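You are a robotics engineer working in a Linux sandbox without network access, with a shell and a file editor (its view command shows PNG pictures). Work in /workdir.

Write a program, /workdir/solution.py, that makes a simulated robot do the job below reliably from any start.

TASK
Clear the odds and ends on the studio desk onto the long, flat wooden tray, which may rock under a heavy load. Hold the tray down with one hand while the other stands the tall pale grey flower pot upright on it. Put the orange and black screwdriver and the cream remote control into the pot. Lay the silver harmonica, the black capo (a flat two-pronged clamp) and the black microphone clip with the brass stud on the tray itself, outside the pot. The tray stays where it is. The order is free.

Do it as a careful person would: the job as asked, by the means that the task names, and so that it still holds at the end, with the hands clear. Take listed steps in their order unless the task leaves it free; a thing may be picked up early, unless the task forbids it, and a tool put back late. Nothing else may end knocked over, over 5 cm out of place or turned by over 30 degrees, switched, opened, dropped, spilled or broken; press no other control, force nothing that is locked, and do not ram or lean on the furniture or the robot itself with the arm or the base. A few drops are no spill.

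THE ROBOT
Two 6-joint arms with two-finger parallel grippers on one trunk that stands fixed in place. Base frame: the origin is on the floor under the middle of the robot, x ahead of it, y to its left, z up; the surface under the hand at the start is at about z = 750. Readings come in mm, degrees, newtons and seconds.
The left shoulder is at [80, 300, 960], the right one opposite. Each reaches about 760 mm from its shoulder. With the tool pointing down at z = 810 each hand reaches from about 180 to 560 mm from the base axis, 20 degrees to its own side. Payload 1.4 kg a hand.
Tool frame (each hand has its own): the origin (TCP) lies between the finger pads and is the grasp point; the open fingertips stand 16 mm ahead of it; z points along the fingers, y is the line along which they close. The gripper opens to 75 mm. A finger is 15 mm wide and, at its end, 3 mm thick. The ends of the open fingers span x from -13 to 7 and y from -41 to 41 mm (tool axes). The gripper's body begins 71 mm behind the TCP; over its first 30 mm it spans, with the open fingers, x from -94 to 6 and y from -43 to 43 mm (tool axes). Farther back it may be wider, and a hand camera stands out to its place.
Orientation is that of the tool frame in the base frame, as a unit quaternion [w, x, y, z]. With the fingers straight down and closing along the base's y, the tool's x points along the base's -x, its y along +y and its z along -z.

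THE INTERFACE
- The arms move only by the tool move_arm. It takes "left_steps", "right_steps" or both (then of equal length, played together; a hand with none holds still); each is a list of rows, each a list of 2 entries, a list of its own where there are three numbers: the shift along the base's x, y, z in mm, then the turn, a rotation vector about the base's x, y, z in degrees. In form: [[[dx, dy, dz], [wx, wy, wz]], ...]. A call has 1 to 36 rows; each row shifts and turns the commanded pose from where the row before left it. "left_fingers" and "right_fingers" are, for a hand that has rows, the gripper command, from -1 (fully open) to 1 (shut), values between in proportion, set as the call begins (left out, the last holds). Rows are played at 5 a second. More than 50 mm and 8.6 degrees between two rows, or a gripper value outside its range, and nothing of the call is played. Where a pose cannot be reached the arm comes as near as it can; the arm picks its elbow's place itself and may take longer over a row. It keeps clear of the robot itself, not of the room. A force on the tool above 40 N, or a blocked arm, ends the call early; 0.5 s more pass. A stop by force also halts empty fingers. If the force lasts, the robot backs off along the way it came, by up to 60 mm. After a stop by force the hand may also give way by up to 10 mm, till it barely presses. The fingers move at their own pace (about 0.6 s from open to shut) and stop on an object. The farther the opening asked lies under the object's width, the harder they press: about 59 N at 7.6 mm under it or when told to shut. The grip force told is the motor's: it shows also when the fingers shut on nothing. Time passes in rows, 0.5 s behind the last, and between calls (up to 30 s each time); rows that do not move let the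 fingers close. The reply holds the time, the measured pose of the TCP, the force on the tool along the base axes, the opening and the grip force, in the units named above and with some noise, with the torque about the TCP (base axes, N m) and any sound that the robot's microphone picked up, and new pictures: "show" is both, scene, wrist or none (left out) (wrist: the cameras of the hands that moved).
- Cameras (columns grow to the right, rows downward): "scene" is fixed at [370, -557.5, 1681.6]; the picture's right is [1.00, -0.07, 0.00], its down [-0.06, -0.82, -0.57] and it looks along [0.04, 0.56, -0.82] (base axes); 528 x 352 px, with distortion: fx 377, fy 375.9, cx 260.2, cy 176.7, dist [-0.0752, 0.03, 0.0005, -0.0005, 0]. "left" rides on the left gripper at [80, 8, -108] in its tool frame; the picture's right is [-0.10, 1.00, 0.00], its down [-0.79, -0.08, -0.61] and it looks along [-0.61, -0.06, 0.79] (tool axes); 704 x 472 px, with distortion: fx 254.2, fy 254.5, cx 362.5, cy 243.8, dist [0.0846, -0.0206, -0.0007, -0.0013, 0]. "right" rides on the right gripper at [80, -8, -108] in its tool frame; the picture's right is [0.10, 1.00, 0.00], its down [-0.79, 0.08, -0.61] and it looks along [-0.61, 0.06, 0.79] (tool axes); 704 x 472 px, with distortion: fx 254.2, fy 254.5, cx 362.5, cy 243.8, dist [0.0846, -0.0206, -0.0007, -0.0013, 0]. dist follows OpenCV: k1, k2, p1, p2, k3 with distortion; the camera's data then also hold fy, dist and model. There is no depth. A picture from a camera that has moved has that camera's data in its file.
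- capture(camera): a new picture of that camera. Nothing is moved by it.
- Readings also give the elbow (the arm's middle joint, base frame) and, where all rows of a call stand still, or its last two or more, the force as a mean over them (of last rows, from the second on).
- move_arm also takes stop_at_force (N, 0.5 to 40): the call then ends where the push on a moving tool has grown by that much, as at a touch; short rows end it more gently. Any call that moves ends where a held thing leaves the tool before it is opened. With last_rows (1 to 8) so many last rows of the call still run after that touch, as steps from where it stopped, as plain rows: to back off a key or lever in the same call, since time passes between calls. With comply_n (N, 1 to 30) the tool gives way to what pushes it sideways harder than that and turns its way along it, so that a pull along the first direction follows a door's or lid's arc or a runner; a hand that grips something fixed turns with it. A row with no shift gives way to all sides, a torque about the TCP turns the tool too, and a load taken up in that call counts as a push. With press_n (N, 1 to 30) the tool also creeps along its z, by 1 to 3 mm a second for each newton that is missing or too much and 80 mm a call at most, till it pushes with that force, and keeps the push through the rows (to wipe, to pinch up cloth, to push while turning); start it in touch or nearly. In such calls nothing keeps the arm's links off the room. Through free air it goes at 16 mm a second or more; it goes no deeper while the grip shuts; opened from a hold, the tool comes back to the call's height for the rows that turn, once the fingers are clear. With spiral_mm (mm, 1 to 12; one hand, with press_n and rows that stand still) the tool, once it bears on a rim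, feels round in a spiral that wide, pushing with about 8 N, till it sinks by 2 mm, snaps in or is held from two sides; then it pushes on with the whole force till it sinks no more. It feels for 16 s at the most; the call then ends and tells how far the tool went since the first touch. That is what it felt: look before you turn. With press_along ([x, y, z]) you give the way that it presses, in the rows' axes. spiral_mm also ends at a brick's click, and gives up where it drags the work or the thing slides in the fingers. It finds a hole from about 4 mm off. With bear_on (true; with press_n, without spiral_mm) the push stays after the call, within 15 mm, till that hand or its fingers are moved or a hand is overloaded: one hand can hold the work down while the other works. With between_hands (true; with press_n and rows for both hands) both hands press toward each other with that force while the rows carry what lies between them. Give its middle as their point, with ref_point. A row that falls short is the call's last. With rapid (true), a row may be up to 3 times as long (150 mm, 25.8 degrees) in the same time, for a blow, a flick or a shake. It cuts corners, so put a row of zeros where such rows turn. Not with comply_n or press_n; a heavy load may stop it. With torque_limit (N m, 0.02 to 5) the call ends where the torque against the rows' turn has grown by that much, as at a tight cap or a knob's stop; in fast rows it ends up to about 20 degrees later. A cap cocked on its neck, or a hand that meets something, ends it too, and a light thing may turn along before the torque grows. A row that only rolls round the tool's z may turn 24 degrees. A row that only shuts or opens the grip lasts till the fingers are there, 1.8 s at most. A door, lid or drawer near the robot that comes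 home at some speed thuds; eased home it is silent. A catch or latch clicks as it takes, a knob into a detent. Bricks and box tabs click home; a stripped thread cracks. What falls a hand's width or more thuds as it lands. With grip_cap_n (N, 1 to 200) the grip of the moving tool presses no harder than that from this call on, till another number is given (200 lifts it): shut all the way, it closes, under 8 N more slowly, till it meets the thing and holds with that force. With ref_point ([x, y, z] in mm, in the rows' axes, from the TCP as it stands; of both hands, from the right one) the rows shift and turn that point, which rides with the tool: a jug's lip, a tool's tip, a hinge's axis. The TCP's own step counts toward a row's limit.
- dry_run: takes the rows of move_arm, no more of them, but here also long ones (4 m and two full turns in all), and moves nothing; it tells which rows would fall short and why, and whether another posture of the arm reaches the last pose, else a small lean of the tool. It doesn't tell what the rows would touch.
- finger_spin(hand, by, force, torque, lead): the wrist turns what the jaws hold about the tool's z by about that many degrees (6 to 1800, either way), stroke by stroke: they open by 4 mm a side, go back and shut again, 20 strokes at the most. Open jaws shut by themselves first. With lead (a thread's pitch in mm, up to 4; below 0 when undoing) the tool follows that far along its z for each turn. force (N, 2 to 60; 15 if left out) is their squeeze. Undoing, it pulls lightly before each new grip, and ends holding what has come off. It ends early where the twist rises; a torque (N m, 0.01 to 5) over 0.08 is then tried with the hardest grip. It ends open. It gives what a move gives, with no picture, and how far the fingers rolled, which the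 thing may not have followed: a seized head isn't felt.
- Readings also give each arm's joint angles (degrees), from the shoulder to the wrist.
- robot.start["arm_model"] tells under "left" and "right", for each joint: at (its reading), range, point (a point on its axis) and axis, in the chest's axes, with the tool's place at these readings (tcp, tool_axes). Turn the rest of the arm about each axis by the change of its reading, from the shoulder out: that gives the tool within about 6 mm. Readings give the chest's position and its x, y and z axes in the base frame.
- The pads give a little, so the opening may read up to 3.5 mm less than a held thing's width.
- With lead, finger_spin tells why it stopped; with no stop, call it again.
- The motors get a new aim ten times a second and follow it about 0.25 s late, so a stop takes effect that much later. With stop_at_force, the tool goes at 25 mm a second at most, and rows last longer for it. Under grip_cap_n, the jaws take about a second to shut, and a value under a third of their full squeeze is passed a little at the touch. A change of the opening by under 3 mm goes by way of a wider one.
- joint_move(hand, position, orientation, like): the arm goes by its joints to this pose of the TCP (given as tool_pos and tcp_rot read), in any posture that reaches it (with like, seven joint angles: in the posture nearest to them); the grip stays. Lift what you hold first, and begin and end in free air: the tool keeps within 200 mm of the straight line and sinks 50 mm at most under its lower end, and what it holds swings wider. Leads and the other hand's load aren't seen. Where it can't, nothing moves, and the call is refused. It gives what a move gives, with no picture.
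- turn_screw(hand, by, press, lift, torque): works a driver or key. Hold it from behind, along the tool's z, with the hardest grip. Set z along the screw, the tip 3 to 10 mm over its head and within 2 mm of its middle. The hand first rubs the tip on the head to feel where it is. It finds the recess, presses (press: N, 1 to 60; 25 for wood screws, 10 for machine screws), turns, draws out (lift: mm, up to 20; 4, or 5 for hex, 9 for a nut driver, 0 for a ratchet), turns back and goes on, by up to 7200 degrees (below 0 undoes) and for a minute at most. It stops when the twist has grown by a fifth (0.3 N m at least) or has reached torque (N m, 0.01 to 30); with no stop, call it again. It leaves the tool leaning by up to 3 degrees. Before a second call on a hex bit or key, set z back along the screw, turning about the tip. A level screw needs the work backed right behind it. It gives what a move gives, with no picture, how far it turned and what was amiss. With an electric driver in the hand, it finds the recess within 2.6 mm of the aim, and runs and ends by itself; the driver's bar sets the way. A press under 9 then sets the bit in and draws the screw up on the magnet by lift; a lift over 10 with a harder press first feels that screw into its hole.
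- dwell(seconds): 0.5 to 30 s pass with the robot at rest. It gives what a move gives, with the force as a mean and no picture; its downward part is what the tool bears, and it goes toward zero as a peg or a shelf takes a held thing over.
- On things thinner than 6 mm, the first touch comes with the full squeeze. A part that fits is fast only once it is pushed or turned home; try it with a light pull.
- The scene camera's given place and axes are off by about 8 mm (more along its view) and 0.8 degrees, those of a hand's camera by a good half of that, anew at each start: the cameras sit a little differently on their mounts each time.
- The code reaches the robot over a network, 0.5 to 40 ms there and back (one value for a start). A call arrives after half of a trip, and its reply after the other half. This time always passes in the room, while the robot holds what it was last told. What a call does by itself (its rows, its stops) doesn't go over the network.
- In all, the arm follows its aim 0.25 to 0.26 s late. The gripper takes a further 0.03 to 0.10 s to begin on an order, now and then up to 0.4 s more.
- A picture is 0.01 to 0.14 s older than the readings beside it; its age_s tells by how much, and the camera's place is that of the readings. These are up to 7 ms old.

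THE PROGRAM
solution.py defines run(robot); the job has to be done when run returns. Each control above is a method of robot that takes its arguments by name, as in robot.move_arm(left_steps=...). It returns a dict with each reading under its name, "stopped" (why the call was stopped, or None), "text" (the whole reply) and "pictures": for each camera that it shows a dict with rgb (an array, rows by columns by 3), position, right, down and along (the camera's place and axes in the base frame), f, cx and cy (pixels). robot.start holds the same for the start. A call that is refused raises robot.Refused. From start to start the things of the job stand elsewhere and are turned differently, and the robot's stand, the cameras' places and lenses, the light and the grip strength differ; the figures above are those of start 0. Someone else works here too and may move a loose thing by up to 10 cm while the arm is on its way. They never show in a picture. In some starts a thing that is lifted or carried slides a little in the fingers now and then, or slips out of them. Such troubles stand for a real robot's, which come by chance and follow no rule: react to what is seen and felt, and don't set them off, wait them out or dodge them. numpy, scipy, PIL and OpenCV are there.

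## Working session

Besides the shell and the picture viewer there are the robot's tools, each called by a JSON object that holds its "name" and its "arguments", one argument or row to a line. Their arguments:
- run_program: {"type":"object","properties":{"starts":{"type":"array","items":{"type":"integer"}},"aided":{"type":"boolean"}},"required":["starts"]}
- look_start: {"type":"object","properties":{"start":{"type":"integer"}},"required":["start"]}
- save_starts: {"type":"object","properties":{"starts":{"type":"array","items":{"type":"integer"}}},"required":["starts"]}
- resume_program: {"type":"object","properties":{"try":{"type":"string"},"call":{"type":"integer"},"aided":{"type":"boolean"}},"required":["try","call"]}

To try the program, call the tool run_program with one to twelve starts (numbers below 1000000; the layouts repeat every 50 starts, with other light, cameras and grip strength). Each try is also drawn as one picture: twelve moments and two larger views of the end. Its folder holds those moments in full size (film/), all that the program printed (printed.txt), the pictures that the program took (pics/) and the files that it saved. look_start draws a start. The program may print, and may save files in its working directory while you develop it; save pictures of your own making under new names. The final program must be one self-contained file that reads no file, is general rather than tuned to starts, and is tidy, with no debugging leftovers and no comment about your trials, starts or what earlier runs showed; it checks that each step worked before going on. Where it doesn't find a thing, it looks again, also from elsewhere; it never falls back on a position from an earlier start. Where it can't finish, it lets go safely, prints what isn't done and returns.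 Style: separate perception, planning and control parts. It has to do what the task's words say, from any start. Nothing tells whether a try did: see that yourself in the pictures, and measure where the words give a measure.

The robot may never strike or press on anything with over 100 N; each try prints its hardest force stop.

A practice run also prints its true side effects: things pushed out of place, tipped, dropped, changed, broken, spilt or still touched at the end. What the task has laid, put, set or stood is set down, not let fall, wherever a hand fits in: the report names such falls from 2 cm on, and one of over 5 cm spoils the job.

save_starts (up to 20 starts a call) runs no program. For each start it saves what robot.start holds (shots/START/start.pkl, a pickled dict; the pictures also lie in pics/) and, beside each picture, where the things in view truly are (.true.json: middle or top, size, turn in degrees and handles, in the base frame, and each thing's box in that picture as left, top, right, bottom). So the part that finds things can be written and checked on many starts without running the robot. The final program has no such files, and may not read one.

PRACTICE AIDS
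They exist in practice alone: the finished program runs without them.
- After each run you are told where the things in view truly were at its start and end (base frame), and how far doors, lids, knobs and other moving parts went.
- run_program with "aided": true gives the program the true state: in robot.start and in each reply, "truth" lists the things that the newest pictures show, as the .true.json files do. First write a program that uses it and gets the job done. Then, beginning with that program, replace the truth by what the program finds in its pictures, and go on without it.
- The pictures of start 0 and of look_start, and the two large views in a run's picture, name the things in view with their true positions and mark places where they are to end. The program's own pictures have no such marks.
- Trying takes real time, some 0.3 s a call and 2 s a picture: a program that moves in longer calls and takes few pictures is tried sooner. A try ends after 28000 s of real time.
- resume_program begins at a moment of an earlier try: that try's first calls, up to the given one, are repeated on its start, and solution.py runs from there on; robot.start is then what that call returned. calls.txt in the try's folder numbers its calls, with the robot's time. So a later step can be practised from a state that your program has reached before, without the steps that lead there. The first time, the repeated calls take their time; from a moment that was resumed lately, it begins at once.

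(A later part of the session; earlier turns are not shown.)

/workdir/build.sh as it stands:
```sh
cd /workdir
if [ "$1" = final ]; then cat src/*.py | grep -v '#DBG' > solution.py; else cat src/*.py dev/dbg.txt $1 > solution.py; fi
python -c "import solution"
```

```bash
cd /workdir && cat src/d_planning.py
```

```text
# =============================================================================
# Planning
# =============================================================================

HOVER = 55.0
TIP_MARGIN = 3.0
BLOCKED = -10.0
POT_LANE = 24.0
HOLD_OPENING = 16.0
FINGERTIP = np.array([[7, 0, 15], [5.5, 0, 16.3], [-6.5, 0, 15], [-13, 0, 7]])
FINGERTIP_THICKNESS = 3.2
RESTS = {hand: tool_pose((280, 290 * SIDE[hand], 960)) for hand in HANDS}
# The boom microphone hangs over the desk's right end, above the hand cameras' sight (tray frame).
BOOM, BOOM_RADIUS = np.linspace((435, -39, 338), (615, -3, 338), 7), 35.0
# The gear is this high at its edge and at most; the screens at the back rise beyond that.
GEAR_EDGE, GEAR_TOP, LEAD_TOP, SCREENS_FROM = 22.0, 42.0, 3.0, 190.0


def polyline(corners, spacing):
    return np.vstack([np.linspace(a, b, int(np.linalg.norm(np.subtract(b, a)) / spacing) + 2)[:-1]
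                      for a, b in zip(corners, corners[1:])] + [corners[-1:]])


def both_fingers(points, opening):
    points = points + [0, opening / 2, 0]
    return np.vstack([points, points * [1, -1, 1]])


def fingertips(opening):
    return both_fingers(np.vstack([FINGERTIP, FINGERTIP + [0, FINGERTIP_THICKNESS, 0]]), opening)


def finger_edges(opening):
    pad = [(9, 0, -66), (7, 0, -12), *FINGERTIP, (-40, 0, -24), (-75, 0, -66)]
    back = [(8, 23, -54), (7, 7, -12), *(FINGERTIP + [0, FINGERTIP_THICKNESS, 0]), (-40, 5, -24),
            (-80, 23, -58), (-80, 23, -72), (8, 23, -72)]
    return both_fingers(np.vstack([polyline(pad, 8), polyline(back, 8)]), opening)


def hand_balls(hand, opening, load=()):
    """Middles (tool frame) and radii of balls that cover the hand and its load, with a margin."""
    body = [polyline([(6, 43, z), (-94, 43, z), (-94, -43, z), (6, -43, z), (6, 43, z)], 16) for z in (-68, -101)]
    edges = np.vstack([finger_edges(opening)] + body)
    margins = TIP_MARGIN + 0.07 * np.maximum(np.hypot(edges[:, 0], edges[:, 2] - 16) - 16, 0)
    camera_and_motor = np.array([(80, 8 * SIDE[hand], -108, 26), (55, 0, -122, 18), (25, 0, -135, 18),
                                 (-44, 0, -120, 50), (-44, 0, -160, 50)])
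    load = np.reshape(load, (-1, 3))
    return (np.vstack([edges, camera_and_motor[:, :3], load]),
            np.r_[margins, camera_and_motor[:, 3], 8 + 0.05 * np.linalg.norm(load, axis=1)])


def arm_balls(arm, angles, hand_model):
    """The balls of a hand and its arm in the base frame, for many postures."""
    p, R, joints, _ = arm.chain.forward(angles)
    links = np.concatenate([np.linspace(joints[:, 1], joints[:, 2], 4, axis=1)[:, 1:],
                            np.linspace(joints[:, 2], joints[:, 3], 8, axis=1)[:, 1:], joints[:, 4:5]], 1)
    points, radii = hand_model
    return (np.concatenate([p[:, None] + points @ R.transpose(0, 2, 1), links], 1),
            np.r_[radii, np.full(links.shape[1], 56.0)])


def distance_to(shape, pose, points):
    """A lower bound of the distance from points to a thing."""
    local = pose.local(points)
    radius, z = np.hypot(local[..., 0], local[..., 1]), local[..., 2]
    if shape is POT:
        wall = abs(radius - np.interp(z, POT_LEVELS, POT_RADII) + POT_WALL / 2) - POT_WALL / 2
        return np.where(z > POT_HEIGHT, np.hypot(np.maximum(wall, 0), z - POT_HEIGHT), wall)
    distance = np.maximum(radius - shape.radius, z - shape.height)
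    near = distance < 60
    distance[near] = np.min([(local[near] @ faces[:, :3].T + faces[:, 3]).max(1) for faces in shape.faces], 0)
    return distance


class Room:
    """The free space for one arm, with the things at given poses and the other arm in a given posture."""

    def __init__(self, scene, poses, hand, other_angles):
        self.scene, self.poses, self.hand, self.arm = scene, poses, hand, scene.calibration.arms[hand]
        coarse = np.array([(0, 0, -5), (-30, 0, -50), (-44, 0, -90), (-44, 0, -150), (70, 0, -110)]), [45, 65, 75, 55, 35]
        points, self.other_radii = arm_balls(scene.calibration.arms[OTHER[hand]], other_angles, coarse)
        self.other_points = points[0]
        self.gear, self.leads = scene.gear_distances()

    def slack(self, points, radii):
        """How far each set of balls keeps from everything; below zero if it cuts into something."""
        scene, height = self.scene, points[..., 2] - DESK_Z
        gear, on_tray = scene.grid.lookup(self.gear, points), scene.tray.local(points)
        top = np.minimum(GEAR_EDGE + 0.7 * np.maximum(-gear, 0), GEAR_TOP)
        off_tray = (abs(on_tray[..., :2]) - BED_HIGH).max(-1)
        distances = [np.maximum(gear, height - top),
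                     np.maximum(scene.grid.lookup(self.leads, points), height - LEAD_TOP),
                     np.maximum(gear, 0.65 * (height - GEAR_TOP - 1.15 * (on_tray[..., 1] - SCREENS_FROM))),
                     np.maximum(np.maximum(off_tray, on_tray[..., 1] - BED_LOW[1]), height - TRAY_STRIP),
                     np.maximum(abs(off_tray + 2) - 2, height - TRAY_BED)]
        distances += [distance_to(shape, pose, points) for shape, pose in self.poses.items()]
        centres = np.vstack([scene.tray.apply(BOOM), self.other_points])
        for centre, radius in zip(centres, np.r_[np.full(len(BOOM), BOOM_RADIUS), self.other_radii + 10]):
            if (abs(points[..., 1] - centre[1]) < radius + 70).any():
                distances.append(np.sqrt(((points - centre) ** 2).sum(-1)) - radius)
        self.dbg = (np.array(distances) - radii, points)  #DBG
        sunk = height - TRAY_BED * (off_tray < -4) < radii - TIP_MARGIN - 0.5
        return (np.min(distances, 0) - radii).clip(max=np.where(sunk, BLOCKED, np.inf)).min(-1)

    def slack_in(self, angles, opening, load=()):
        model = hand_balls(self.hand, opening, load)
        return np.concatenate([self.slack(*arm_balls(self.arm, angles[i:i + 400], model))
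                               for i in range(0, len(angles), 400)])

    def judge(self, strokes, opening, leeway=0):
        """A cost for each row of poses that the empty hand passes; infinite if one is out of reach or blocked.

        The leeway is taken off the margins.
        """
        costs = np.zeros(len(strokes))
        for poses in zip(*strokes):
            alive = np.flatnonzero(costs < np.inf)
            if not len(alive):
                break
            angles, reached = self.arm.postures([poses[i] for i in alive])
            slack = np.full(len(alive), BLOCKED)
            if reached.any():
                slack[reached] = self.slack_in(angles[reached], opening) + leeway
            stretch = (np.maximum(45 - angles[:, 2], 0) / 11) ** 3
            tightness = np.where(slack < 0, np.inf, 3 * np.exp(-abs(slack) / 3))
            costs[alive] = np.maximum(costs[alive], stretch + tightness)
        return costs

    def route(self, start, goal, opening, load=()):
        """Poses along a free way between two poses, or None; by a road map whose roads are tested as they are needed."""
        ends, _ = self.arm.chain.solve([start, goal], offsets=self.arm.errors[:6])
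        between = [self.arm.chain.pose(q) for q in np.linspace(*ends, 4)] + [RESTS[self.hand]]
        vias = [Pose(place.p + shift, facing.R) for place in between for facing in between
                for shift in lattice([0, -70], [0, 80 * SIDE[self.hand]], [0, 35, 90, 170])]
        angles, reached = self.arm.postures(vias)
        nodes = np.vstack([ends, angles[reached]])
        slack = self.slack_in(nodes, opening, load)
        keep = np.r_[True, True, slack[2:] > 10]
        nodes, slack = nodes[keep], np.minimum(slack[keep], 10)
        places = self.arm.chain.forward(nodes)[0]
        lengths = np.maximum(np.linalg.norm(places[:, None] - places, axis=2), 3 * abs(nodes[:, None] - nodes).max(2))
        over_edge = np.maximum(20 - self.scene.front_edge.local(places)[:, 0], 0) * (len(load) > 0)
        costs = lengths + 20 + 3 * (over_edge + over_edge[:, None])

        def free(a, b):
            gone = np.linspace(0, lengths[a, b], int(lengths[a, b] / 10) + 3)
            wanted = np.minimum(np.minimum(slack[a] + 0.1 * gone, slack[b] + 0.1 * gone[::-1]) - 2, 6)
            return (self.slack_in(np.linspace(nodes[a], nodes[b], len(gone)), opening, load) >= wanted).all()

        tested = set()
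        for _ in range(1500):
            after = dijkstra(costs, indices=1, return_predecessors=True)[1]
            if after[0] < 0:
                break
            roads = [(0, after[0])]
            while roads[-1][1] != 1:
                roads.append((roads[-1][1], after[roads[-1][1]]))
            blocked = [road for road in roads if road not in tested and not free(*road)]
            tested.update(roads)
            for a, b in blocked:
                costs[a, b] = costs[b, a] = 0
            if not blocked:
                steps = np.vstack([np.linspace(nodes[a], nodes[b], int(lengths[a, b] / 19) + 2)[1:] for a, b in roads])
                return [self.arm.chain.pose(q) for q in steps[:-1]] + [goal]
        return None


@dataclass(eq=False)
class Grasp:
    hand: str
    grip: Grip
    opening: float
    bite: float             # how far the fingertips reach past the grip's point
    on_thing: Pose          # the tool in the thing's frame
    retreat: np.ndarray     # the direction that the hand comes from, in the thing's frame
    cost: float

    def pose(self, thing_pose, back=0.0):
        return thing_pose @ self.on_thing.shifted(back * self.retreat)

    @property
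    def release_opening(self):
        return min(self.opening, self.grip.width + max(12, 36 - self.grip.width))


@dataclass(eq=False)
class Delivery:
    """The hand comes straight down from above to where it lets go."""
    release: Pose
    rise: float
    cost: float

    @property
    def above(self):
        return self.release.shifted(self.rise * UP)

    @property
    def clear(self):
        return self.release.shifted(max(self.rise, HOVER) * UP)


def hanging_cost(shape, tool):
    """How badly a thing held by a tool at this pose would hang down into the pot.

    It goes in deepest if its far end lies ahead of the fingers and on the camera's side.
    """
    aside, _, ahead = max(tool.local(shape.points), key=np.linalg.norm)
    depth = np.hypot(aside, ahead) + 0.6 * ahead + (40 if aside > 0 else -45)
    return (max(POT_HEIGHT - depth, 0) / 25) ** 2


def grasps_on(shape, hand):
    """All ways to pinch a thing that lies free."""
    grasps = []
    for grip in shape.grips:
        for opening, flip, roll, pitch in lattice(grip.openings, (-90, 90), range(-grip.most_roll, grip.most_roll + 1, 5),
                                                  (-55, -50, -45, -40, -30, -20, -10, 0, 10, 20, 30)):
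            frame = turn(grip.across * UP) @ turn([0, grip.lean + roll, 0]) @ turn(flip * UP)
            R, retreat = frame @ turn([0, pitch, 0]) @ TOOL_DOWN, frame[:, 2]
            tips = (fingertips(opening) - [0, 0, 10]) @ R.T
            reach = -(tips @ retreat).min()
            bite = min(grip.bite[1], reach + (grip.at[2] + tips[:, 2].min()) / retreat[2])
            pose = Pose(grip.at + (reach - bite) * retreat - 10 * R[:, 2], R)
            if bite >= grip.bite[0] and distance_to(shape, Pose(), pose.apply(finger_edges(opening))).min() > 1:
                cost = (grip.cost + (grip.openings[0] - opening) / 5 + (roll / 12) ** 2 + (pitch / 35) ** 2
                        + (grip.bite[1] - bite) / 4 + (hanging_cost(shape, pose) if shape in FOR_POT else 0))
                grasps.append(Grasp(hand, grip, opening, bite, pose, retreat, cost))
                if abs(pitch) >= 30 and shape is not POT:
                    grasps.append(replace(grasps[-1], retreat=retreat + pitch / 70 * frame[:, 0], cost=cost + 0.2))
    return grasps


def ways_into_pot(shape, grasp):
    """Tool poses (pot frame, pointing along x) that hold a thing as deep in the pot as can be, with rise and cost."""
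    load = grasp.on_thing.local(shape.points)
    points, radii = hand_balls(grasp.hand, grasp.release_opening, load)
    ways = []
    far_end = max(load, key=np.linalg.norm)
    for lean, ahead in lattice(range(30, 96, 5), range(-50, 41, 10)):
        R = tool_pose((0, 0, 0), 180 * (far_end[0] < 0), lean_y=-lean).R
        end = min(load @ R.T, key=lambda point: point[2])
        gaps = np.arange(POT_HEIGHT - POT_FLOOR + 36, 0, -4)
        places = np.c_[0 * gaps + ahead, 0 * gaps, POT_FLOOR + gaps - end[2]]
        slack = np.minimum.accumulate((distance_to(POT, Pose(), places[:, None] + points @ R.T) - radii).min(1))
        off_middle = abs(ahead + end[0]) / 25
        costs = np.where(slack > 0, (gaps / 18) ** 2 + 3 * np.exp(-abs(slack) / 4) + off_middle ** 2, np.inf)
        best = costs.argmin()
        if gaps[best] < 140:
            ways.append((Pose(places[best], R), gaps[0] - gaps[best], costs[best]))
    return sorted(ways, key=lambda way: way[2])[:8]


def cheapest(options, extra_costs, count):
    """The best few options, each with its extra cost added."""
    priced = [replace(option, cost=option.cost + extra) for option, extra in zip(options, extra_costs) if extra < np.inf]
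    return sorted(priced, key=lambda option: option.cost)[:count]


class Planner:
    """Chooses grasps, places and viewpoints."""

    def __init__(self, scene):
        self.scene = scene
        self.grasps_on, self.ways_into_pot = cache(grasps_on), cache(ways_into_pot)

    def room(self, hand, poses, without=None, other_pose=None):
        angles, _ = self.scene.calibration.arms[OTHER[hand]].postures([other_pose or RESTS[OTHER[hand]]])
        poses = {shape: pose for shape, pose in poses.items() if shape is not without}
        if POT in poses and SCREWDRIVER in self.scene.in_pot:
            poses[POT_CROWN] = poses[POT]
        return Room(self.scene, poses, hand, angles)

    def grasps(self, shape, hand, poses, leeway):
        room, found = self.room(hand, poses, without=shape), []
        for opening in {opening for grip in shape.grips for opening in grip.openings}:
            grasps = [grasp for grasp in self.grasps_on(shape, hand) if grasp.opening == opening]
            strokes = [[grasp.pose(poses[shape], back) for back in (0, HOVER, 12)] for grasp in grasps]
            costs = room.judge(strokes, opening, leeway)
            found += [(grasp.cost + cost, grasp) for grasp, cost in zip(grasps, costs) if cost < np.inf]
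        return found

    def transfer(self, shape, poses, pot_place, surcharge=lambda grasp: 0, leeway=0):
        """Cost, grasp and delivery of the best way to take a thing where it belongs, or None."""
        best = None
        grasps = [(cost + surcharge(grasp), grasp)
                  for hand in HANDS for cost, grasp in self.grasps(shape, hand, poses, leeway)]
        for tries, (cost, grasp) in enumerate(sorted(grasps, key=lambda priced: priced[0])[:30]):
            if best and (tries >= 4 or cost > best[0]):
                break
            for delivery in self.deliveries(shape, grasp, poses, pot_place)[:1]:
                if not best or cost + delivery.cost < best[0]:
                    best = cost + delivery.cost, grasp, delivery
        return best

    def best_transfer(self, shape, pot_place, failed_grasps):
        """Grasp and delivery for a thing, or None.  Margins are narrowed only where they leave no good way."""
        def surcharge(grasp):
            return sum(1 + (failed.hand == grasp.hand) for failed in failed_grasps if failed.grip is grasp.grip)

        least, best = np.inf, None
        for leeway, penalty in ((0, 0), (2.5, 25), (5, 100)):
            plan = least > penalty and self.transfer(shape, self.scene.poses, pot_place, surcharge, leeway)
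            if plan and plan[0] + penalty < least:
                least, best = plan[0] + penalty, plan[1:]
        planned(self, shape, best and (least, *best))  #DBG
        return best

    def deliveries(self, shape, grasp, poses, pot_place):
        """The best few ways to set down a thing that is held so."""
        room = self.room(grasp.hand, poses, without=shape)
        if shape in FOR_POT:
            options = [Delivery(flat_pose(*pot_place, heading) @ pose, rise, cost + (heading / 150) ** 2)
                       for pose, rise, cost in self.ways_into_pot(shape, grasp) for heading in range(-120, 121, 15)]
        elif shape is POT:
            options = [Delivery(grasp.pose(flat_pose(*pot_place, yaw)), 35, (yaw / 30) ** 2) for yaw in range(-60, 61, 10)]
        else:
            options = [Delivery(grasp.pose(pose), HOVER - TRAY_BED, cost)
                       for cost, pose in self.places_on_tray(shape, poses[shape], room.poses, pot_place)]
        for first in range(0, len(options), 150):
            batch = options[first:first + 150]
            costs = room.judge([[option.release, option.clear] for option in batch], grasp.release_opening)
            if costs.min() < np.inf:
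                return cheapest(batch, costs, 5)
        return []

    def places_on_tray(self, shape, now, others, pot_place):
        """Free poses on the tray's bed with their costs, the best first: the things leave room for the pot."""
        tray = self.scene.tray
        spots = lattice(range(-190, 191, 10), range(-25, 48, 12), range(-90, 91, 15))
        middles = tray.apply(np.c_[spots[:, :2], np.full(len(spots), TRAY_BED)])
        facings = turn(np.outer(now.yaw + spots[:, 2], UP))
        points = middles[:, None] + shape.outline @ facings.transpose(0, 2, 1)
        local = tray.local(points)[..., :2]
        border = np.minimum(local - BED_LOW, BED_HIGH - local).min((1, 2))
        apart = from_pot = np.linalg.norm(points - pot_place, axis=2).min(1) - POT_RADII[1]
        for other, pose in others.items():
            sides = ConvexHull(pose.apply(other.outline)[:, :2]).equations
            apart = np.minimum(apart, (points[..., :2] @ sides[:, :2].T + sides[:, 2]).min(1).max(1))
        costs = ((from_pot.max() - from_pot) / 30 + (spots[:, 1] + 25) / 60 + np.linalg.norm(middles - now.p, axis=1) / 250
                 + (spots[:, 2] / 100) ** 2 + 1.5 * np.exp(-abs(border - 10) / 6) + 3 * np.exp(-abs(apart - 10) / 6))
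        return [(costs[i], Pose(middles[i], facings[i])) for i in np.argsort(costs) if min(border[i], apart[i]) > 10]

    def pot_place(self, poses):
        """Where on the tray the pot leaves the best ways for the things that are to go into it."""
        places = [self.scene.tray.apply([along, POT_LANE, TRAY_BED]) for along in (30, 10, 60, 85, 110, 135, -50, -110)]
        costs = []
        for place in places:
            gap = min([100] + [np.hypot(*(pose.apply(shape.outline) - place)[:, :2].T).min() - POT_RADII[1]
                               for shape, pose in poses.items() if shape is not POT])
            plans = [self.transfer(shape, poses if shape is POT else {**poses, POT: Pose(place)}, place)
                     for shape in (POT, *FOR_POT) if shape in poses and gap > 8]
            costs.append(sum(plan[0] if plan else 100 for plan in plans) + 1000 * np.exp(-max(gap - 8, 0) / 1.5))
            note("   pot place", self.scene.tray.local(place)[0].round(), round(gap), [plan and round(plan[0]) for plan in plans])  #DBG
            if costs[-1] < 14:
                break
        return places[np.argmin(costs)]

    def tray_hold(self, hand, carrier_pose, pot_place):
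        """A pose whose fingertips rest on the tray, well away from the pot's place and the hand that brings it."""
        room = self.room(hand, {**self.scene.poses, POT: Pose(pot_place)}, other_pose=carrier_pose)
        holds = []
        for x, y, yaw, lean in lattice(range(-195, 196, 15), (-64, -35, -10, 20, 55), (0, -45, 45), (0, -20)):
            spot = self.scene.tray.apply([x, y, TRAY_BED if y > BED_LOW[1] else TRAY_STRIP])
            R = turn(yaw * UP) @ TOOL_DOWN @ turn([0, lean, 0])
            cost = abs(yaw) / 90 + abs(lean) / 40 + (y / 45) ** 2 + 4 * np.exp(-SIDE[hand] * (spot - pot_place)[1] / 120)
            holds.append((cost, Pose(spot - (fingertips(HOLD_OPENING) @ R.T)[:, 2].min() * UP, R)))
        costs, poses = zip(*sorted(holds, key=lambda hold: hold[0])[:450])
        costs += room.judge([[pose.shifted(5 * UP), pose.shifted(HOVER * UP)] for pose in poses], HOLD_OPENING + 10)
        if costs.min() == np.inf:
            raise Trouble("there is no room to hold the tray down")
        return poses[costs.argmin()]

    def viewpoint(self, xy):
        """The hand and the pose for a good look down at a place, or None."""
        place, found = np.r_[xy, DESK_Z], []
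        choices = lattice(range(-100, 101, 20), (-15, 0, 15), (5, -5, -15, -30), (230, 280, 330, 370, 410), (-0.3, -0.45))
        sights = unit(np.outer(choices[:, 4], [1, 0, 0]) + UP) * choices[:, 3:4]
        for hand in HANDS:
            mount = nominal_mount(hand).p
            poses = [tool_pose(place, *choice[:3]) @ Pose(-sight - mount) for choice, sight in zip(choices, sights)]
            eyes = np.array([pose.apply(mount) for pose in poses])
            costs = self.room(hand, self.scene.poses).judge([[pose, pose.shifted(-15 * UP)] for pose in poses], FULL_OPENING)
            costs += (8 * (1 - unit(eyes - place)[:, 2]) + abs(choices[:, 0]) / 100 + abs(choices[:, 3] - 290) / 60
                      - 4 * choices[:, 4] - SIDE[hand] * xy[1] / 300)
            if POT in self.scene.poses:
                lines = np.linspace(place + ring(40, 20, 8), eyes[:, None], 24)
                costs += 8 * (distance_to(POT, self.scene.poses[POT], lines).min(0) < 3).mean(1)
            found.append((costs.min(), hand, poses[costs.argmin()]))
        cost, hand, pose = min(found, key=lambda option: option[0])
        return (hand, pose) if cost < np.inf else None
```

```bash
cd /workdir && cat src/e_control.py; cat dev/dbg.txt
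```

```text
# =============================================================================
# Control
# =============================================================================

class Arms:
    """Moves the hands through true poses, making up for the joints' friction and for their sag under a load."""

    FRICTION_LAG = np.array([0.2, 0.55, 0.32, 0.25, 0.2, 0.25])
    STIFFNESS = np.array([1400, 1400, 1400, 175, 175, 175])    # N mm per degree
    ROWS_PER_CALL = 34
    STILL = [[0, 0, 0], [0, 0, 0]]

    def __init__(self, robot, calibration):
        self.robot, self.calibration = robot, calibration
        self.reply = robot.start
        self.lead = {hand: np.zeros(6) for hand in HANDS}
        self.weight = {hand: 0.0 for hand in HANDS}
        self.load_centre = {hand: np.zeros(3) for hand in HANDS}

    def pose(self, hand):
        return self.calibration.arms[hand].true_pose(read_pose(self.reply, hand), read_angles(self.reply, hand))

    def opening(self, hand):
        return self.reply[hand + "_width"]

    def holding(self, hand):
        return self.opening(hand) > 2 and self.reply[hand + "_grasp_force"] > 15

    def bearing_down(self, hand):
        return bool(self.reply.get(hand + "_still pressing with"))

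    def view(self, hand):
        """A picture from where the hand stands."""
        if hand not in (self.reply.get("pictures") or ()):
            self.play({hand: [self.STILL]}, show="wrist")
        return self.calibration.view(self.reply, hand)

    def rows(self, hand, waypoints, step, weight):
        """Rows through the waypoints, on which the hand gradually takes up or gives up its load's weight."""
        arm = self.calibration.arms[hand]
        path = interpolate([read_pose(self.reply, hand)] + arm.readings_for(waypoints), step, min(6.5, step / 2))
        angles, _ = arm.chain.solve(path)
        leads = [self.lead[hand]]
        for change in np.diff(angles, axis=0):
            leads.append(np.clip(leads[-1] + 2.3 * change, -self.FRICTION_LAG, self.FRICTION_LAG))
        weights = np.linspace(self.weight[hand], self.weight[hand] if weight is None else weight, len(path))
        p, R, points, axes = arm.chain.forward(angles)
        levers = (axes * np.cross((p + R @ self.load_centre[hand])[:, None] - points, UP)).sum(2)
        aims = [arm.chain.pose(q + extra) @ arm.chain.pose(q).inverse() @ pose
                for q, extra, pose in zip(angles, leads + weights[:, None] * levers / self.STIFFNESS, path)]
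        aims = interpolate(aims, 48, 8.3)
        self.lead[hand], self.weight[hand] = leads[-1], weights[-1]
        return [[(b.p - a.p).tolist(), turn_vector(b.R @ a.R.T).tolist()] for a, b in zip(aims, aims[1:])]

    def play(self, rows, show="none", **options):
        """Plays rows for one hand or both.  A stop is a trouble, unless a touch was asked for."""
        count = max(len(own) for own in rows.values())
        for first in range(0, count, self.ROWS_PER_CALL):
            last = min(count, first + self.ROWS_PER_CALL)
            rest = [self.STILL] * 2 if last == count and show != "none" else []
            steps = {hand + "_steps": (own + [self.STILL] * count)[first:last] + rest for hand, own in rows.items()}
            self.reply = self.robot.move_arm(**steps, **options, show=show if rest else "none")
            log(self, rows, options)  #DBG
            for hand in HANDS:
                self.weight[hand] *= self.holding(hand)
            if self.reply["stopped"] and "stop_at_force" in options:
                return
            if self.reply["stopped"]:
                raise Trouble("a move was " + self.reply["stopped"].split(";")[0])

    def move_both(self, poses, **options):
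        self.play({hand: self.rows(hand, [pose], 35, None) for hand, pose in poses.items()}, **options)

    def move(self, hand, waypoints, step=35, weight=None, **options):
        self.play({hand: self.rows(hand, waypoints, step, weight)}, **options)
        note("      err", self.pose(hand).p - waypoints[-1].p, round(self.pose(hand).gap(waypoints[-1])[1], 1))  #DBG

    def settle(self, hand, pose, within, **options):
        """Moves to a pose, and tries again if the hand is left short of it."""
        for _ in range(3):
            if self.pose(hand).gap(pose)[0] > within:
                self.move(hand, [pose], 8, **options)

    def lower(self, hand, pose):
        """Lowers the hand through a pose until it lags behind its aim: it, or what it holds, then rests on something."""
        self.move(hand, [pose], 1 if self.weight[hand] else 3, weight=0)
        for depth in range(0, 21, 4):
            if self.pose(hand).p[2] > pose.p[2] - depth + (3 if depth else 5):
                return
            self.play({hand: [[[0, 0, -2], [0, 0, 0]]] * 2})
        raise Trouble(f"the {hand} hand met nothing where it should have come to rest")

    def set_opening(self, hand, opening):
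        if abs(self.opening(hand) - opening) > 1.5:
            self.play({hand: [self.STILL] * 5}, **{hand + "_fingers": 1 - 2 * opening / FULL_OPENING})

    def bear_down(self, hand, force):
        self.play({hand: [self.STILL] * 5}, press_n=force, press_along=[0, 0, -1], bear_on=True)


# Places and angles (yaw, lean about x, lean about y) from which the left hand looks the desk over.
SURVEY = [((370, 290, 975), (0, 0, 0)), ((440, 300, 985), (-50, -10, -10)), ((530, 270, 990), (0, 0, -25)),
          ((520, 130, 990), (-25, -10, -25)), ((470, 140, 990), (45, 0, -15)), ((390, 130, 985), (0, 0, -8))]
# Places to look at for a missing thing: from its last place, and from the tray's middle.
NEAR_TOUR = [(0, 0), (0, 90), (0, -90)]
DESK_TOUR = [(-20, 300), (120, 250), (120, 50), (-20, 100), (-20, -130), (130, -170), (-20, -330)]
ORDER = (*FOR_TRAY, POT, *FOR_POT)
POT_WEIGHT, HOLD_FORCE = 6.5, 6.0
LAST_LOOK, LIFT = 40.0, 47.0
TOUCH_HEIGHT = 3.5      # fingertips that rest on a surface are reckoned this high over it
ROUNDS, TRIES = 2, 4


@dataclass
class Load:
    """A thing in a hand, and the pose that it was taken from."""
    shape: Shape
    grasp: Grasp
    origin: Pose


class Worker:
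    """Does the job thing by thing, and checks each step by sight or by feel."""

    def __init__(self, robot):
        self.mishaps = (Trouble, robot.Refused)
        self.calibration = Calibration(robot.start)
        self.arms = Arms(robot, self.calibration)
        self.scene = self.planner = self.pot_place = self.load = None
        self.finished = set()
        self.failed_grasps = []

    # ---- getting about

    def travel(self, hand, goal, step=35, **options):
        arms, load = self.arms, ()
        if self.load and self.load.grasp.hand == hand:
            load = self.load.grasp.on_thing.local(self.load.shape.points)
        elif arms.pose(hand).p[2] < DESK_Z + HOVER:
            arms.settle(hand, arms.pose(hand).shifted(HOVER * UP), 15)
        room = self.planner.room(hand, self.scene.poses, other_pose=arms.pose(OTHER[hand]))
        for _ in range(3):
            route = room.route(arms.pose(hand), goal, arms.opening(hand), load)
            if route:
                arms.move(hand, route, step, **options)
                return
            note("NO ROUTE")  #DBG
            arms.move(hand, [arms.pose(hand).shifted(30 * UP)], 8)
        raise Trouble(f"there is no free way for the {hand} hand")

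    def park(self, hand):
        if self.arms.pose(hand).gap(RESTS[hand])[0] > 25:
            self.travel(hand, RESTS[hand])
        self.arms.set_opening(hand, FULL_OPENING)

    def clear_hands(self):
        for hand in HANDS:
            self.park(hand)

    # ---- looking

    def glance(self):
        return [self.arms.view(hand) for hand in HANDS]

    def overview(self):
        """Views of the whole desk, from well above all that stands on it."""
        views = self.glance()
        for i, (place, angles) in enumerate(SURVEY):
            mirrored = np.multiply(SURVEY[-i], [(1, -1, 1), (-1, -1, 1)])
            self.arms.move_both({"left": tool_pose(place, *angles), "right": tool_pose(mirrored[0], *mirrored[1])},
                                show="wrist")
            views += self.glance()
        self.arms.move_both(RESTS, show="wrist")
        return views + self.glance()

    def survey(self):
        self.scene = Scene(self.calibration, self.overview())
        self.planner = Planner(self.scene)
        self.locate(POT)
        self.scene.follow(self.glance())
        for shape in self.scene.lost.copy():
            self.search(shape)
        self.pot_place = self.planner.pot_place({shape: pose for shape, pose in self.scene.poses.items()
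                                                 if shape not in FOR_TRAY})

    def look_at(self, xy):
        """Views of a place: one, or none if no hand gets there."""
        viewpoint = self.planner.viewpoint(xy)
        if not viewpoint:
            return []
        hand, pose = viewpoint
        self.park(OTHER[hand])
        self.travel(hand, pose)
        self.arms.set_opening(hand, FULL_OPENING)
        return [self.arms.view(hand)]

    def search(self, shape):
        """Looks for a thing round its last place, then all over the desk; tells whether it was found."""
        note("search", shape.name)  #DBG
        scene = self.scene
        if shape is POT:
            self.clear_hands()
            if POT not in scene.poses or not scene.find(POT, self.glance(), around(scene.poses[POT].p)):
                scene.take_in(self.overview())
            return POT not in scene.lost
        tours = [scene.poses[shape].p[:2] + NEAR_TOUR] if shape in scene.poses else []
        for tour in tours + [scene.tray.p[:2] + DESK_TOUR]:
            views = []
            for xy in tour:
                views += self.look_at(xy)
                if views and scene.find(shape, views, around(xy)):
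                    return True
        return False

    def locate(self, shape):
        if shape in self.scene.lost and not self.search(shape):
            raise Trouble(f"the {shape.name} is nowhere to be seen")

    def still_there(self, shape, views):
        """Whether the views show a thing and its neighbours where they were; if not, the scene is put right.

        The first view is the close one.
        """
        before = self.scene.poses[shape]
        moved = self.scene.follow(views)
        return self.scene.check(shape, views[:1]) and not moved and max(before.gap(self.scene.poses[shape])) < 8

    def confirm_on_tray(self, shape, views):
        """Counts a thing as finished if these views, or else a second look, show it on the tray."""
        self.finished.discard(shape)
        if not (self.scene.check(shape, views) and self.scene.on_tray(shape)
                or self.search(shape) and self.scene.on_tray(shape)):
            raise Trouble(f"the {shape.name} is not to be seen wholly on the tray")
        self.finished.add(shape)

    def confirm_in_pot(self, shape):
        """Counts a thing as finished if a look from above shows it in the pot; tells whether it does."""
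        if any(self.scene.shows_in_pot(shape, view) for view in self.look_at(self.scene.poses[POT].p[:2])):
            self.finished.add(shape)
        return shape in self.finished

    # ---- handling one thing

    def approach(self, shape):
        """Brings an open hand over a thing, following it if it has been moved; returns the plan for it."""
        for _ in range(5):
            self.locate(shape)
            plan = self.planner.best_transfer(shape, self.pot_place, self.failed_grasps)
            if not plan:
                self.scene.lost.add(shape)
                raise Trouble(f"no hand can take the {shape.name} from where it seems to be")
            grasp, delivery = plan
            self.park(OTHER[grasp.hand])
            self.arms.set_opening(grasp.hand, grasp.opening)
            self.travel(grasp.hand, grasp.pose(self.scene.poses[shape], HOVER), show="wrist")
            views = [self.arms.view(hand) for hand in (grasp.hand, OTHER[grasp.hand])]
            self.scene.learn_from(views[0])
            if self.still_there(shape, views):
                return grasp, delivery
        raise Trouble(f"the {shape.name} does not stay in one place")

    def grip(self, shape, grasp):
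        arms, hand = self.arms, grasp.hand
        arms.move(hand, [grasp.pose(self.scene.poses[shape], LAST_LOOK)], 8, show="wrist")
        if not self.still_there(shape, [arms.view(hand)]):
            raise Trouble(f"something was moved as the hand reached for the {shape.name}")
        pose = self.scene.poses[shape]
        arms.move(hand, [grasp.pose(pose, 26)], 6)
        arms.move(hand, [grasp.pose(pose, 12)], 5)
        self.failed_grasps.append(grasp)
        # A fingertip that has landed on a neighbouring edge comes off it as the fingers draw closer.
        for opening in (grasp.opening, grasp.grip.width + 5):
            arms.set_opening(hand, opening)
            arms.move(hand, [grasp.pose(pose, -1)], 4)
            shortfall = arms.pose(hand).p[2] - grasp.pose(pose).p[2] - TOUCH_HEIGHT
            if shortfall < 3:
                break
        if shortfall > max(grasp.bite - 2, 3):
            raise Trouble(f"the fingers did not get down beside the {shape.name}")
        arms.set_opening(hand, 0)
        width = arms.opening(hand)
        if not arms.holding(hand) or abs(width - grasp.grip.width) > 5:
            arms.set_opening(hand, grasp.opening)
            raise Trouble(f"the fingers closed to {width:.0f} mm on the {shape.name}, not to {grasp.grip.width:.0f}")
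        self.failed_grasps.pop()
        self.load = Load(shape, grasp, self.scene.poses.pop(shape))

    def check_grip(self):
        if not self.arms.holding(self.load.grasp.hand):
            raise Trouble(f"the {self.load.shape.name} slipped out of the fingers")

    def carry(self, delivery):
        arms, grasp, heavy = self.arms, self.load.grasp, self.load.shape is POT
        if heavy:
            arms.load_centre[grasp.hand] = grasp.on_thing.local(0.45 * POT_HEIGHT * UP)
            arms.move(grasp.hand, [arms.pose(grasp.hand)] * 5, weight=POT_WEIGHT)
        arms.move(grasp.hand, [grasp.pose(self.load.origin, LIFT)], 7)
        self.check_grip()
        peek(self)  #DBG
        self.travel(grasp.hand, delivery.above, 10 if heavy else 35)
        arms.settle(grasp.hand, delivery.above, 8)
        self.check_grip()

    def give_up_load(self):
        load, self.load = self.load, None
        self.scene.expect(load.shape, self.arms.pose(load.grasp.hand) @ load.grasp.on_thing.inverse())

    def let_go(self, delivery):
        grasp = self.load.grasp
        self.check_grip()
        peek(self)  #DBG
        self.give_up_load()
        self.arms.set_opening(grasp.hand, grasp.release_opening)
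        self.arms.move(grasp.hand, [delivery.clear], 10)

    def set_down(self, delivery):
        hand = self.load.grasp.hand
        self.arms.move(hand, [delivery.release.shifted(15 * UP)], 6)
        self.arms.lower(hand, delivery.release)
        self.let_go(delivery)

    def hold_tray(self, hand, carrier_pose):
        pose = self.planner.tray_hold(hand, carrier_pose, self.pot_place)
        self.arms.set_opening(hand, HOLD_OPENING)
        self.travel(hand, pose.shifted(HOVER * UP))
        self.arms.move(hand, [pose.shifted(12 * UP)], 8)
        self.arms.lower(hand, pose)
        if self.arms.pose(hand).p[2] > pose.p[2] + 8:
            raise Trouble("something lies where the tray is to be held")
        self.arms.bear_down(hand, HOLD_FORCE)

    # ---- the steps of the job

    def lay_on_tray(self, shape):
        grasp, delivery = self.approach(shape)
        self.grip(shape, grasp)
        self.carry(delivery)
        self.set_down(delivery)
        self.confirm_on_tray(shape, [self.arms.view(grasp.hand)])

    def stand_pot_on_tray(self):
        self.pot_place = self.planner.pot_place(self.scene.poses)
        grasp, delivery = self.approach(POT)
        helper = OTHER[grasp.hand]
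        self.hold_tray(helper, delivery.release)
        self.grip(POT, grasp)
        self.carry(delivery)
        if not self.arms.bearing_down(helper):
            self.arms.bear_down(helper, HOLD_FORCE)
        self.set_down(delivery)
        self.confirm_on_tray(POT, self.look_at(self.pot_place[:2]) + self.glance())

    def put_in_pot(self, shape):
        if shape in self.scene.in_pot and self.confirm_in_pot(shape):
            return
        self.pot_place = np.r_[self.scene.poses[POT].p[:2], DESK_Z + TRAY_BED]
        grasp, delivery = self.approach(shape)
        self.grip(shape, grasp)
        self.carry(delivery)
        self.scene.follow([self.arms.view(OTHER[grasp.hand])])
        if np.linalg.norm(self.scene.poses[POT].p - self.pot_place) > 15:
            raise Trouble("the flower pot has been moved")
        self.arms.move(grasp.hand, [delivery.release.shifted(min(50, delivery.rise) * UP)], 12)
        self.arms.settle(grasp.hand, delivery.release, 6, stop_at_force=7)
        self.let_go(delivery)
        if not self.confirm_in_pot(shape):
            raise Trouble(f"the {shape.name} is not to be seen in the pot")

    def clear_away(self, shape):
        self.locate(POT)
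        self.scene.follow(self.glance())
        if shape in FOR_TRAY:
            self.lay_on_tray(shape)
        elif shape is POT:
            self.stand_pot_on_tray()
        elif POT in self.finished:
            self.put_in_pot(shape)

    def review(self):
        """Looks whether all that was put on the tray is still there."""
        views = []
        for shape in (POT, *FOR_TRAY):
            if shape in self.finished:
                pose = self.scene.poses[shape]
                self.scene.prepare(views)
                views = [view for view in views if shows_well(view, shape, pose)] or self.look_at(pose.p[:2])
                self.confirm_on_tray(shape, views or self.glance())

    # ---- when something goes wrong

    def attempt(self, step, *arguments):
        """Runs a step and tells whether it went through."""
        try:
            step(*arguments)
        except self.mishaps as trouble:
            print(f"Trouble: {trouble}.")
            note("TROUBLE", trouble)  #DBG
            return False
        return True

    def unload(self):
        """Puts what a hand holds back where it came from, or notes where it has fallen."""
        grasp = self.load.grasp
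        if self.arms.holding(grasp.hand):
            back = Delivery(grasp.pose(self.load.origin), LIFT, 0)
            self.travel(grasp.hand, back.above, 12)
            self.set_down(back)
        else:
            self.give_up_load()
            self.arms.move(grasp.hand, [self.arms.pose(grasp.hand).shifted(40 * UP)], 10)

    def unload_here(self):
        """Lowers what a hand holds until it touches something, and lets go."""
        arms, grasp = self.arms, self.load.grasp
        start = arms.pose(grasp.hand)
        lowest = (start @ grasp.on_thing.inverse()).apply(self.load.shape.points)[:, 2].min()
        arms.move(grasp.hand, [start.shifted((DESK_Z - lowest) * UP)], 4, stop_at_force=10)
        self.let_go(Delivery(arms.pose(grasp.hand), HOVER, 0))

    def recover(self):
        """Empties the hands and takes them away; tells whether it is safe to go on."""
        for step in (self.unload, self.unload, self.unload_here, self.unload):
            if self.load:
                self.attempt(step)
        return (not self.load and (self.attempt(self.clear_hands) or self.attempt(self.clear_hands))
                and self.attempt(self.locate, POT))

    def clear_desk(self):
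        for _ in range(ROUNDS):
            for shape, _ in itertools.product(ORDER, range(TRIES)):
                if shape not in self.finished and not self.attempt(self.clear_away, shape) and not self.recover():
                    return
            if self.attempt(self.review) and self.finished == set(ORDER):
                return

    def work(self):
        if self.attempt(self.survey) or self.attempt(self.survey):
            self.clear_desk()
            self.attempt(self.clear_hands)


def run(robot):
    worker = Worker(robot)
    worker.work()
    undone = [shape.name for shape in ORDER if shape not in worker.finished]
    print("Not done: " + ", ".join(undone) + "." if undone else "Everything is on the tray.")

import pickle, time, traceback
np.set_printoptions(precision=1, suppress=True, linewidth=200)
LOG, NOTES, TRUTH, ERRS = [], [], {}, []
TN = {"tray": "keyboard tray", "screwdriver": "cross screwdriver"}
def note(*a):
    NOTES.append(" ".join(str(x) for x in a))
def log(arms, rows, options):
    L = arms.reply
    if not LOG:
        TRUTH.update({t["name"]: dict(t, n=0) for t in arms.robot.start.get("truth", [])})
    LOG.append(L)
    ERRS.append({h: arms.calibration.arms[h].errors.copy() for h in HANDS})
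    if L.get("pictures"):
        TRUTH.update({t["name"]: dict(t, n=len(LOG)) for t in L.get("truth", [])})
    for h in rows:
        P = arms.pose(h)
        note(f"  #{len(LOG)} t{L['time_s']:.0f} {h[0]} n{len(rows[h])}", {k[-7:]: np.round(np.array(v, float), 2).tolist() for k, v in options.items()} or "", P.p, "F", L.get(h + "_mean force") or L[h + "_ft_force"], "w", L[h + "_width"], L[h + "_grasp_force"], "pic" if L.get("pictures") else "", (L["stopped"] or "")[:110], *[f"{k}={v}" for k, v in L.items() if "sound" in k or "heard" in k or "pressing" in k])
def true_of(scene, shape):
    t, y = TRUTH.get(TN.get(shape.name, shape.name)), TRUTH.get("keyboard tray")
    if not t:
        return None, None
    M = scene.tray @ flat_pose(*y["centre"][:2], 750, y["yaw"]).inverse()
    return M @ flat_pose(*t["centre"][:2], t["foot_top_z"][0], t["yaw"] + 90 * (shape.name == REMOTE.name)), t
def seen(scene, shape, pose, match):
    P, t = true_of(scene, shape)
    note("   seen", shape.name, pose.p, round(pose.yaw), f"q{match:.2f}", *(["off", pose.p - P.p, round((pose.yaw - P.yaw + 90) % 180 - 90), "tilt", t["tilt"], "@", t["n"]] if P else []))
def planned(w, shape, plan):
    if not plan:
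        return note("PLAN", shape.name, "none")
    c, g, d = plan
    P, E = g.pose(w.scene.poses[shape]), d.release @ g.on_thing.inverse()
    note(f"PLAN {shape.name} c{c:.1f} {g.hand} grip{shape.grips.index(g.grip)} op{g.opening:.0f}", P.p, "z", P.R[:, 2].round(2).tolist(), "->", w.scene.tray.local(E.p).round(), d.release.p, d.release.R[:, 2].round(2).tolist())
def peek(w):
    if not TRUTH:
        return
    shape, g = w.load.shape, w.load.grasp
    w.arms.view(g.hand)
    P, t = true_of(w.scene, shape)
    E = w.arms.pose(g.hand) @ g.on_thing.inverse()
    note("   peek true-model", np.r_[P.p[:2], t["centre"][2]] - E.apply(shape.height / 2 * UP), "yaw", round((P.yaw - E.yaw + 90) % 180 - 90), "tilt", t["tilt"], round(np.degrees(np.arccos(E.R[2, 2]))), "foot", t["foot_top_z"][0], round(E.apply(shape.points)[:, 2].min()), "@", t["n"])
def dump(robot, w):
    note(traceback.format_exc()[-1500:], "cpu", round(time.process_time()))
    open("notes.txt", "w").write("\n".join(NOTES) + "\n")
    sc = w.scene
    extra = dict(mounts={h: (a.finger_mount.p, a.finger_mount.R) for h, a in w.calibration.arms.items()}, errs=ERRS)
    if sc:
        extra.update(tray=(sc.tray.p, sc.tray.R), edge=(sc.front_edge.p, sc.front_edge.R), desk=sc.palette.desk, gear=sc.gear_distances()[0].astype(np.float32), lead=sc.gear_distances()[1].astype(np.float32))
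    pickle.dump(dict(log=[robot.start] + LOG, **extra), open("log.pkl", "wb"))

_work = Worker.work
def work(self):
    try:
        _work(self)
    finally:
        dump(self.arms.robot, self)
Worker.work = work
```

```bash
cd /workdir && sh build.sh && wc -l solution.py && ls runs | tail -5 && df -h /workdir | tail -1
```

```text
2001 solution.py
019_start18
020_start19
020_start20
020_start22
020_start23
/dev/vda        252G  4.8G   77G   6% /
```

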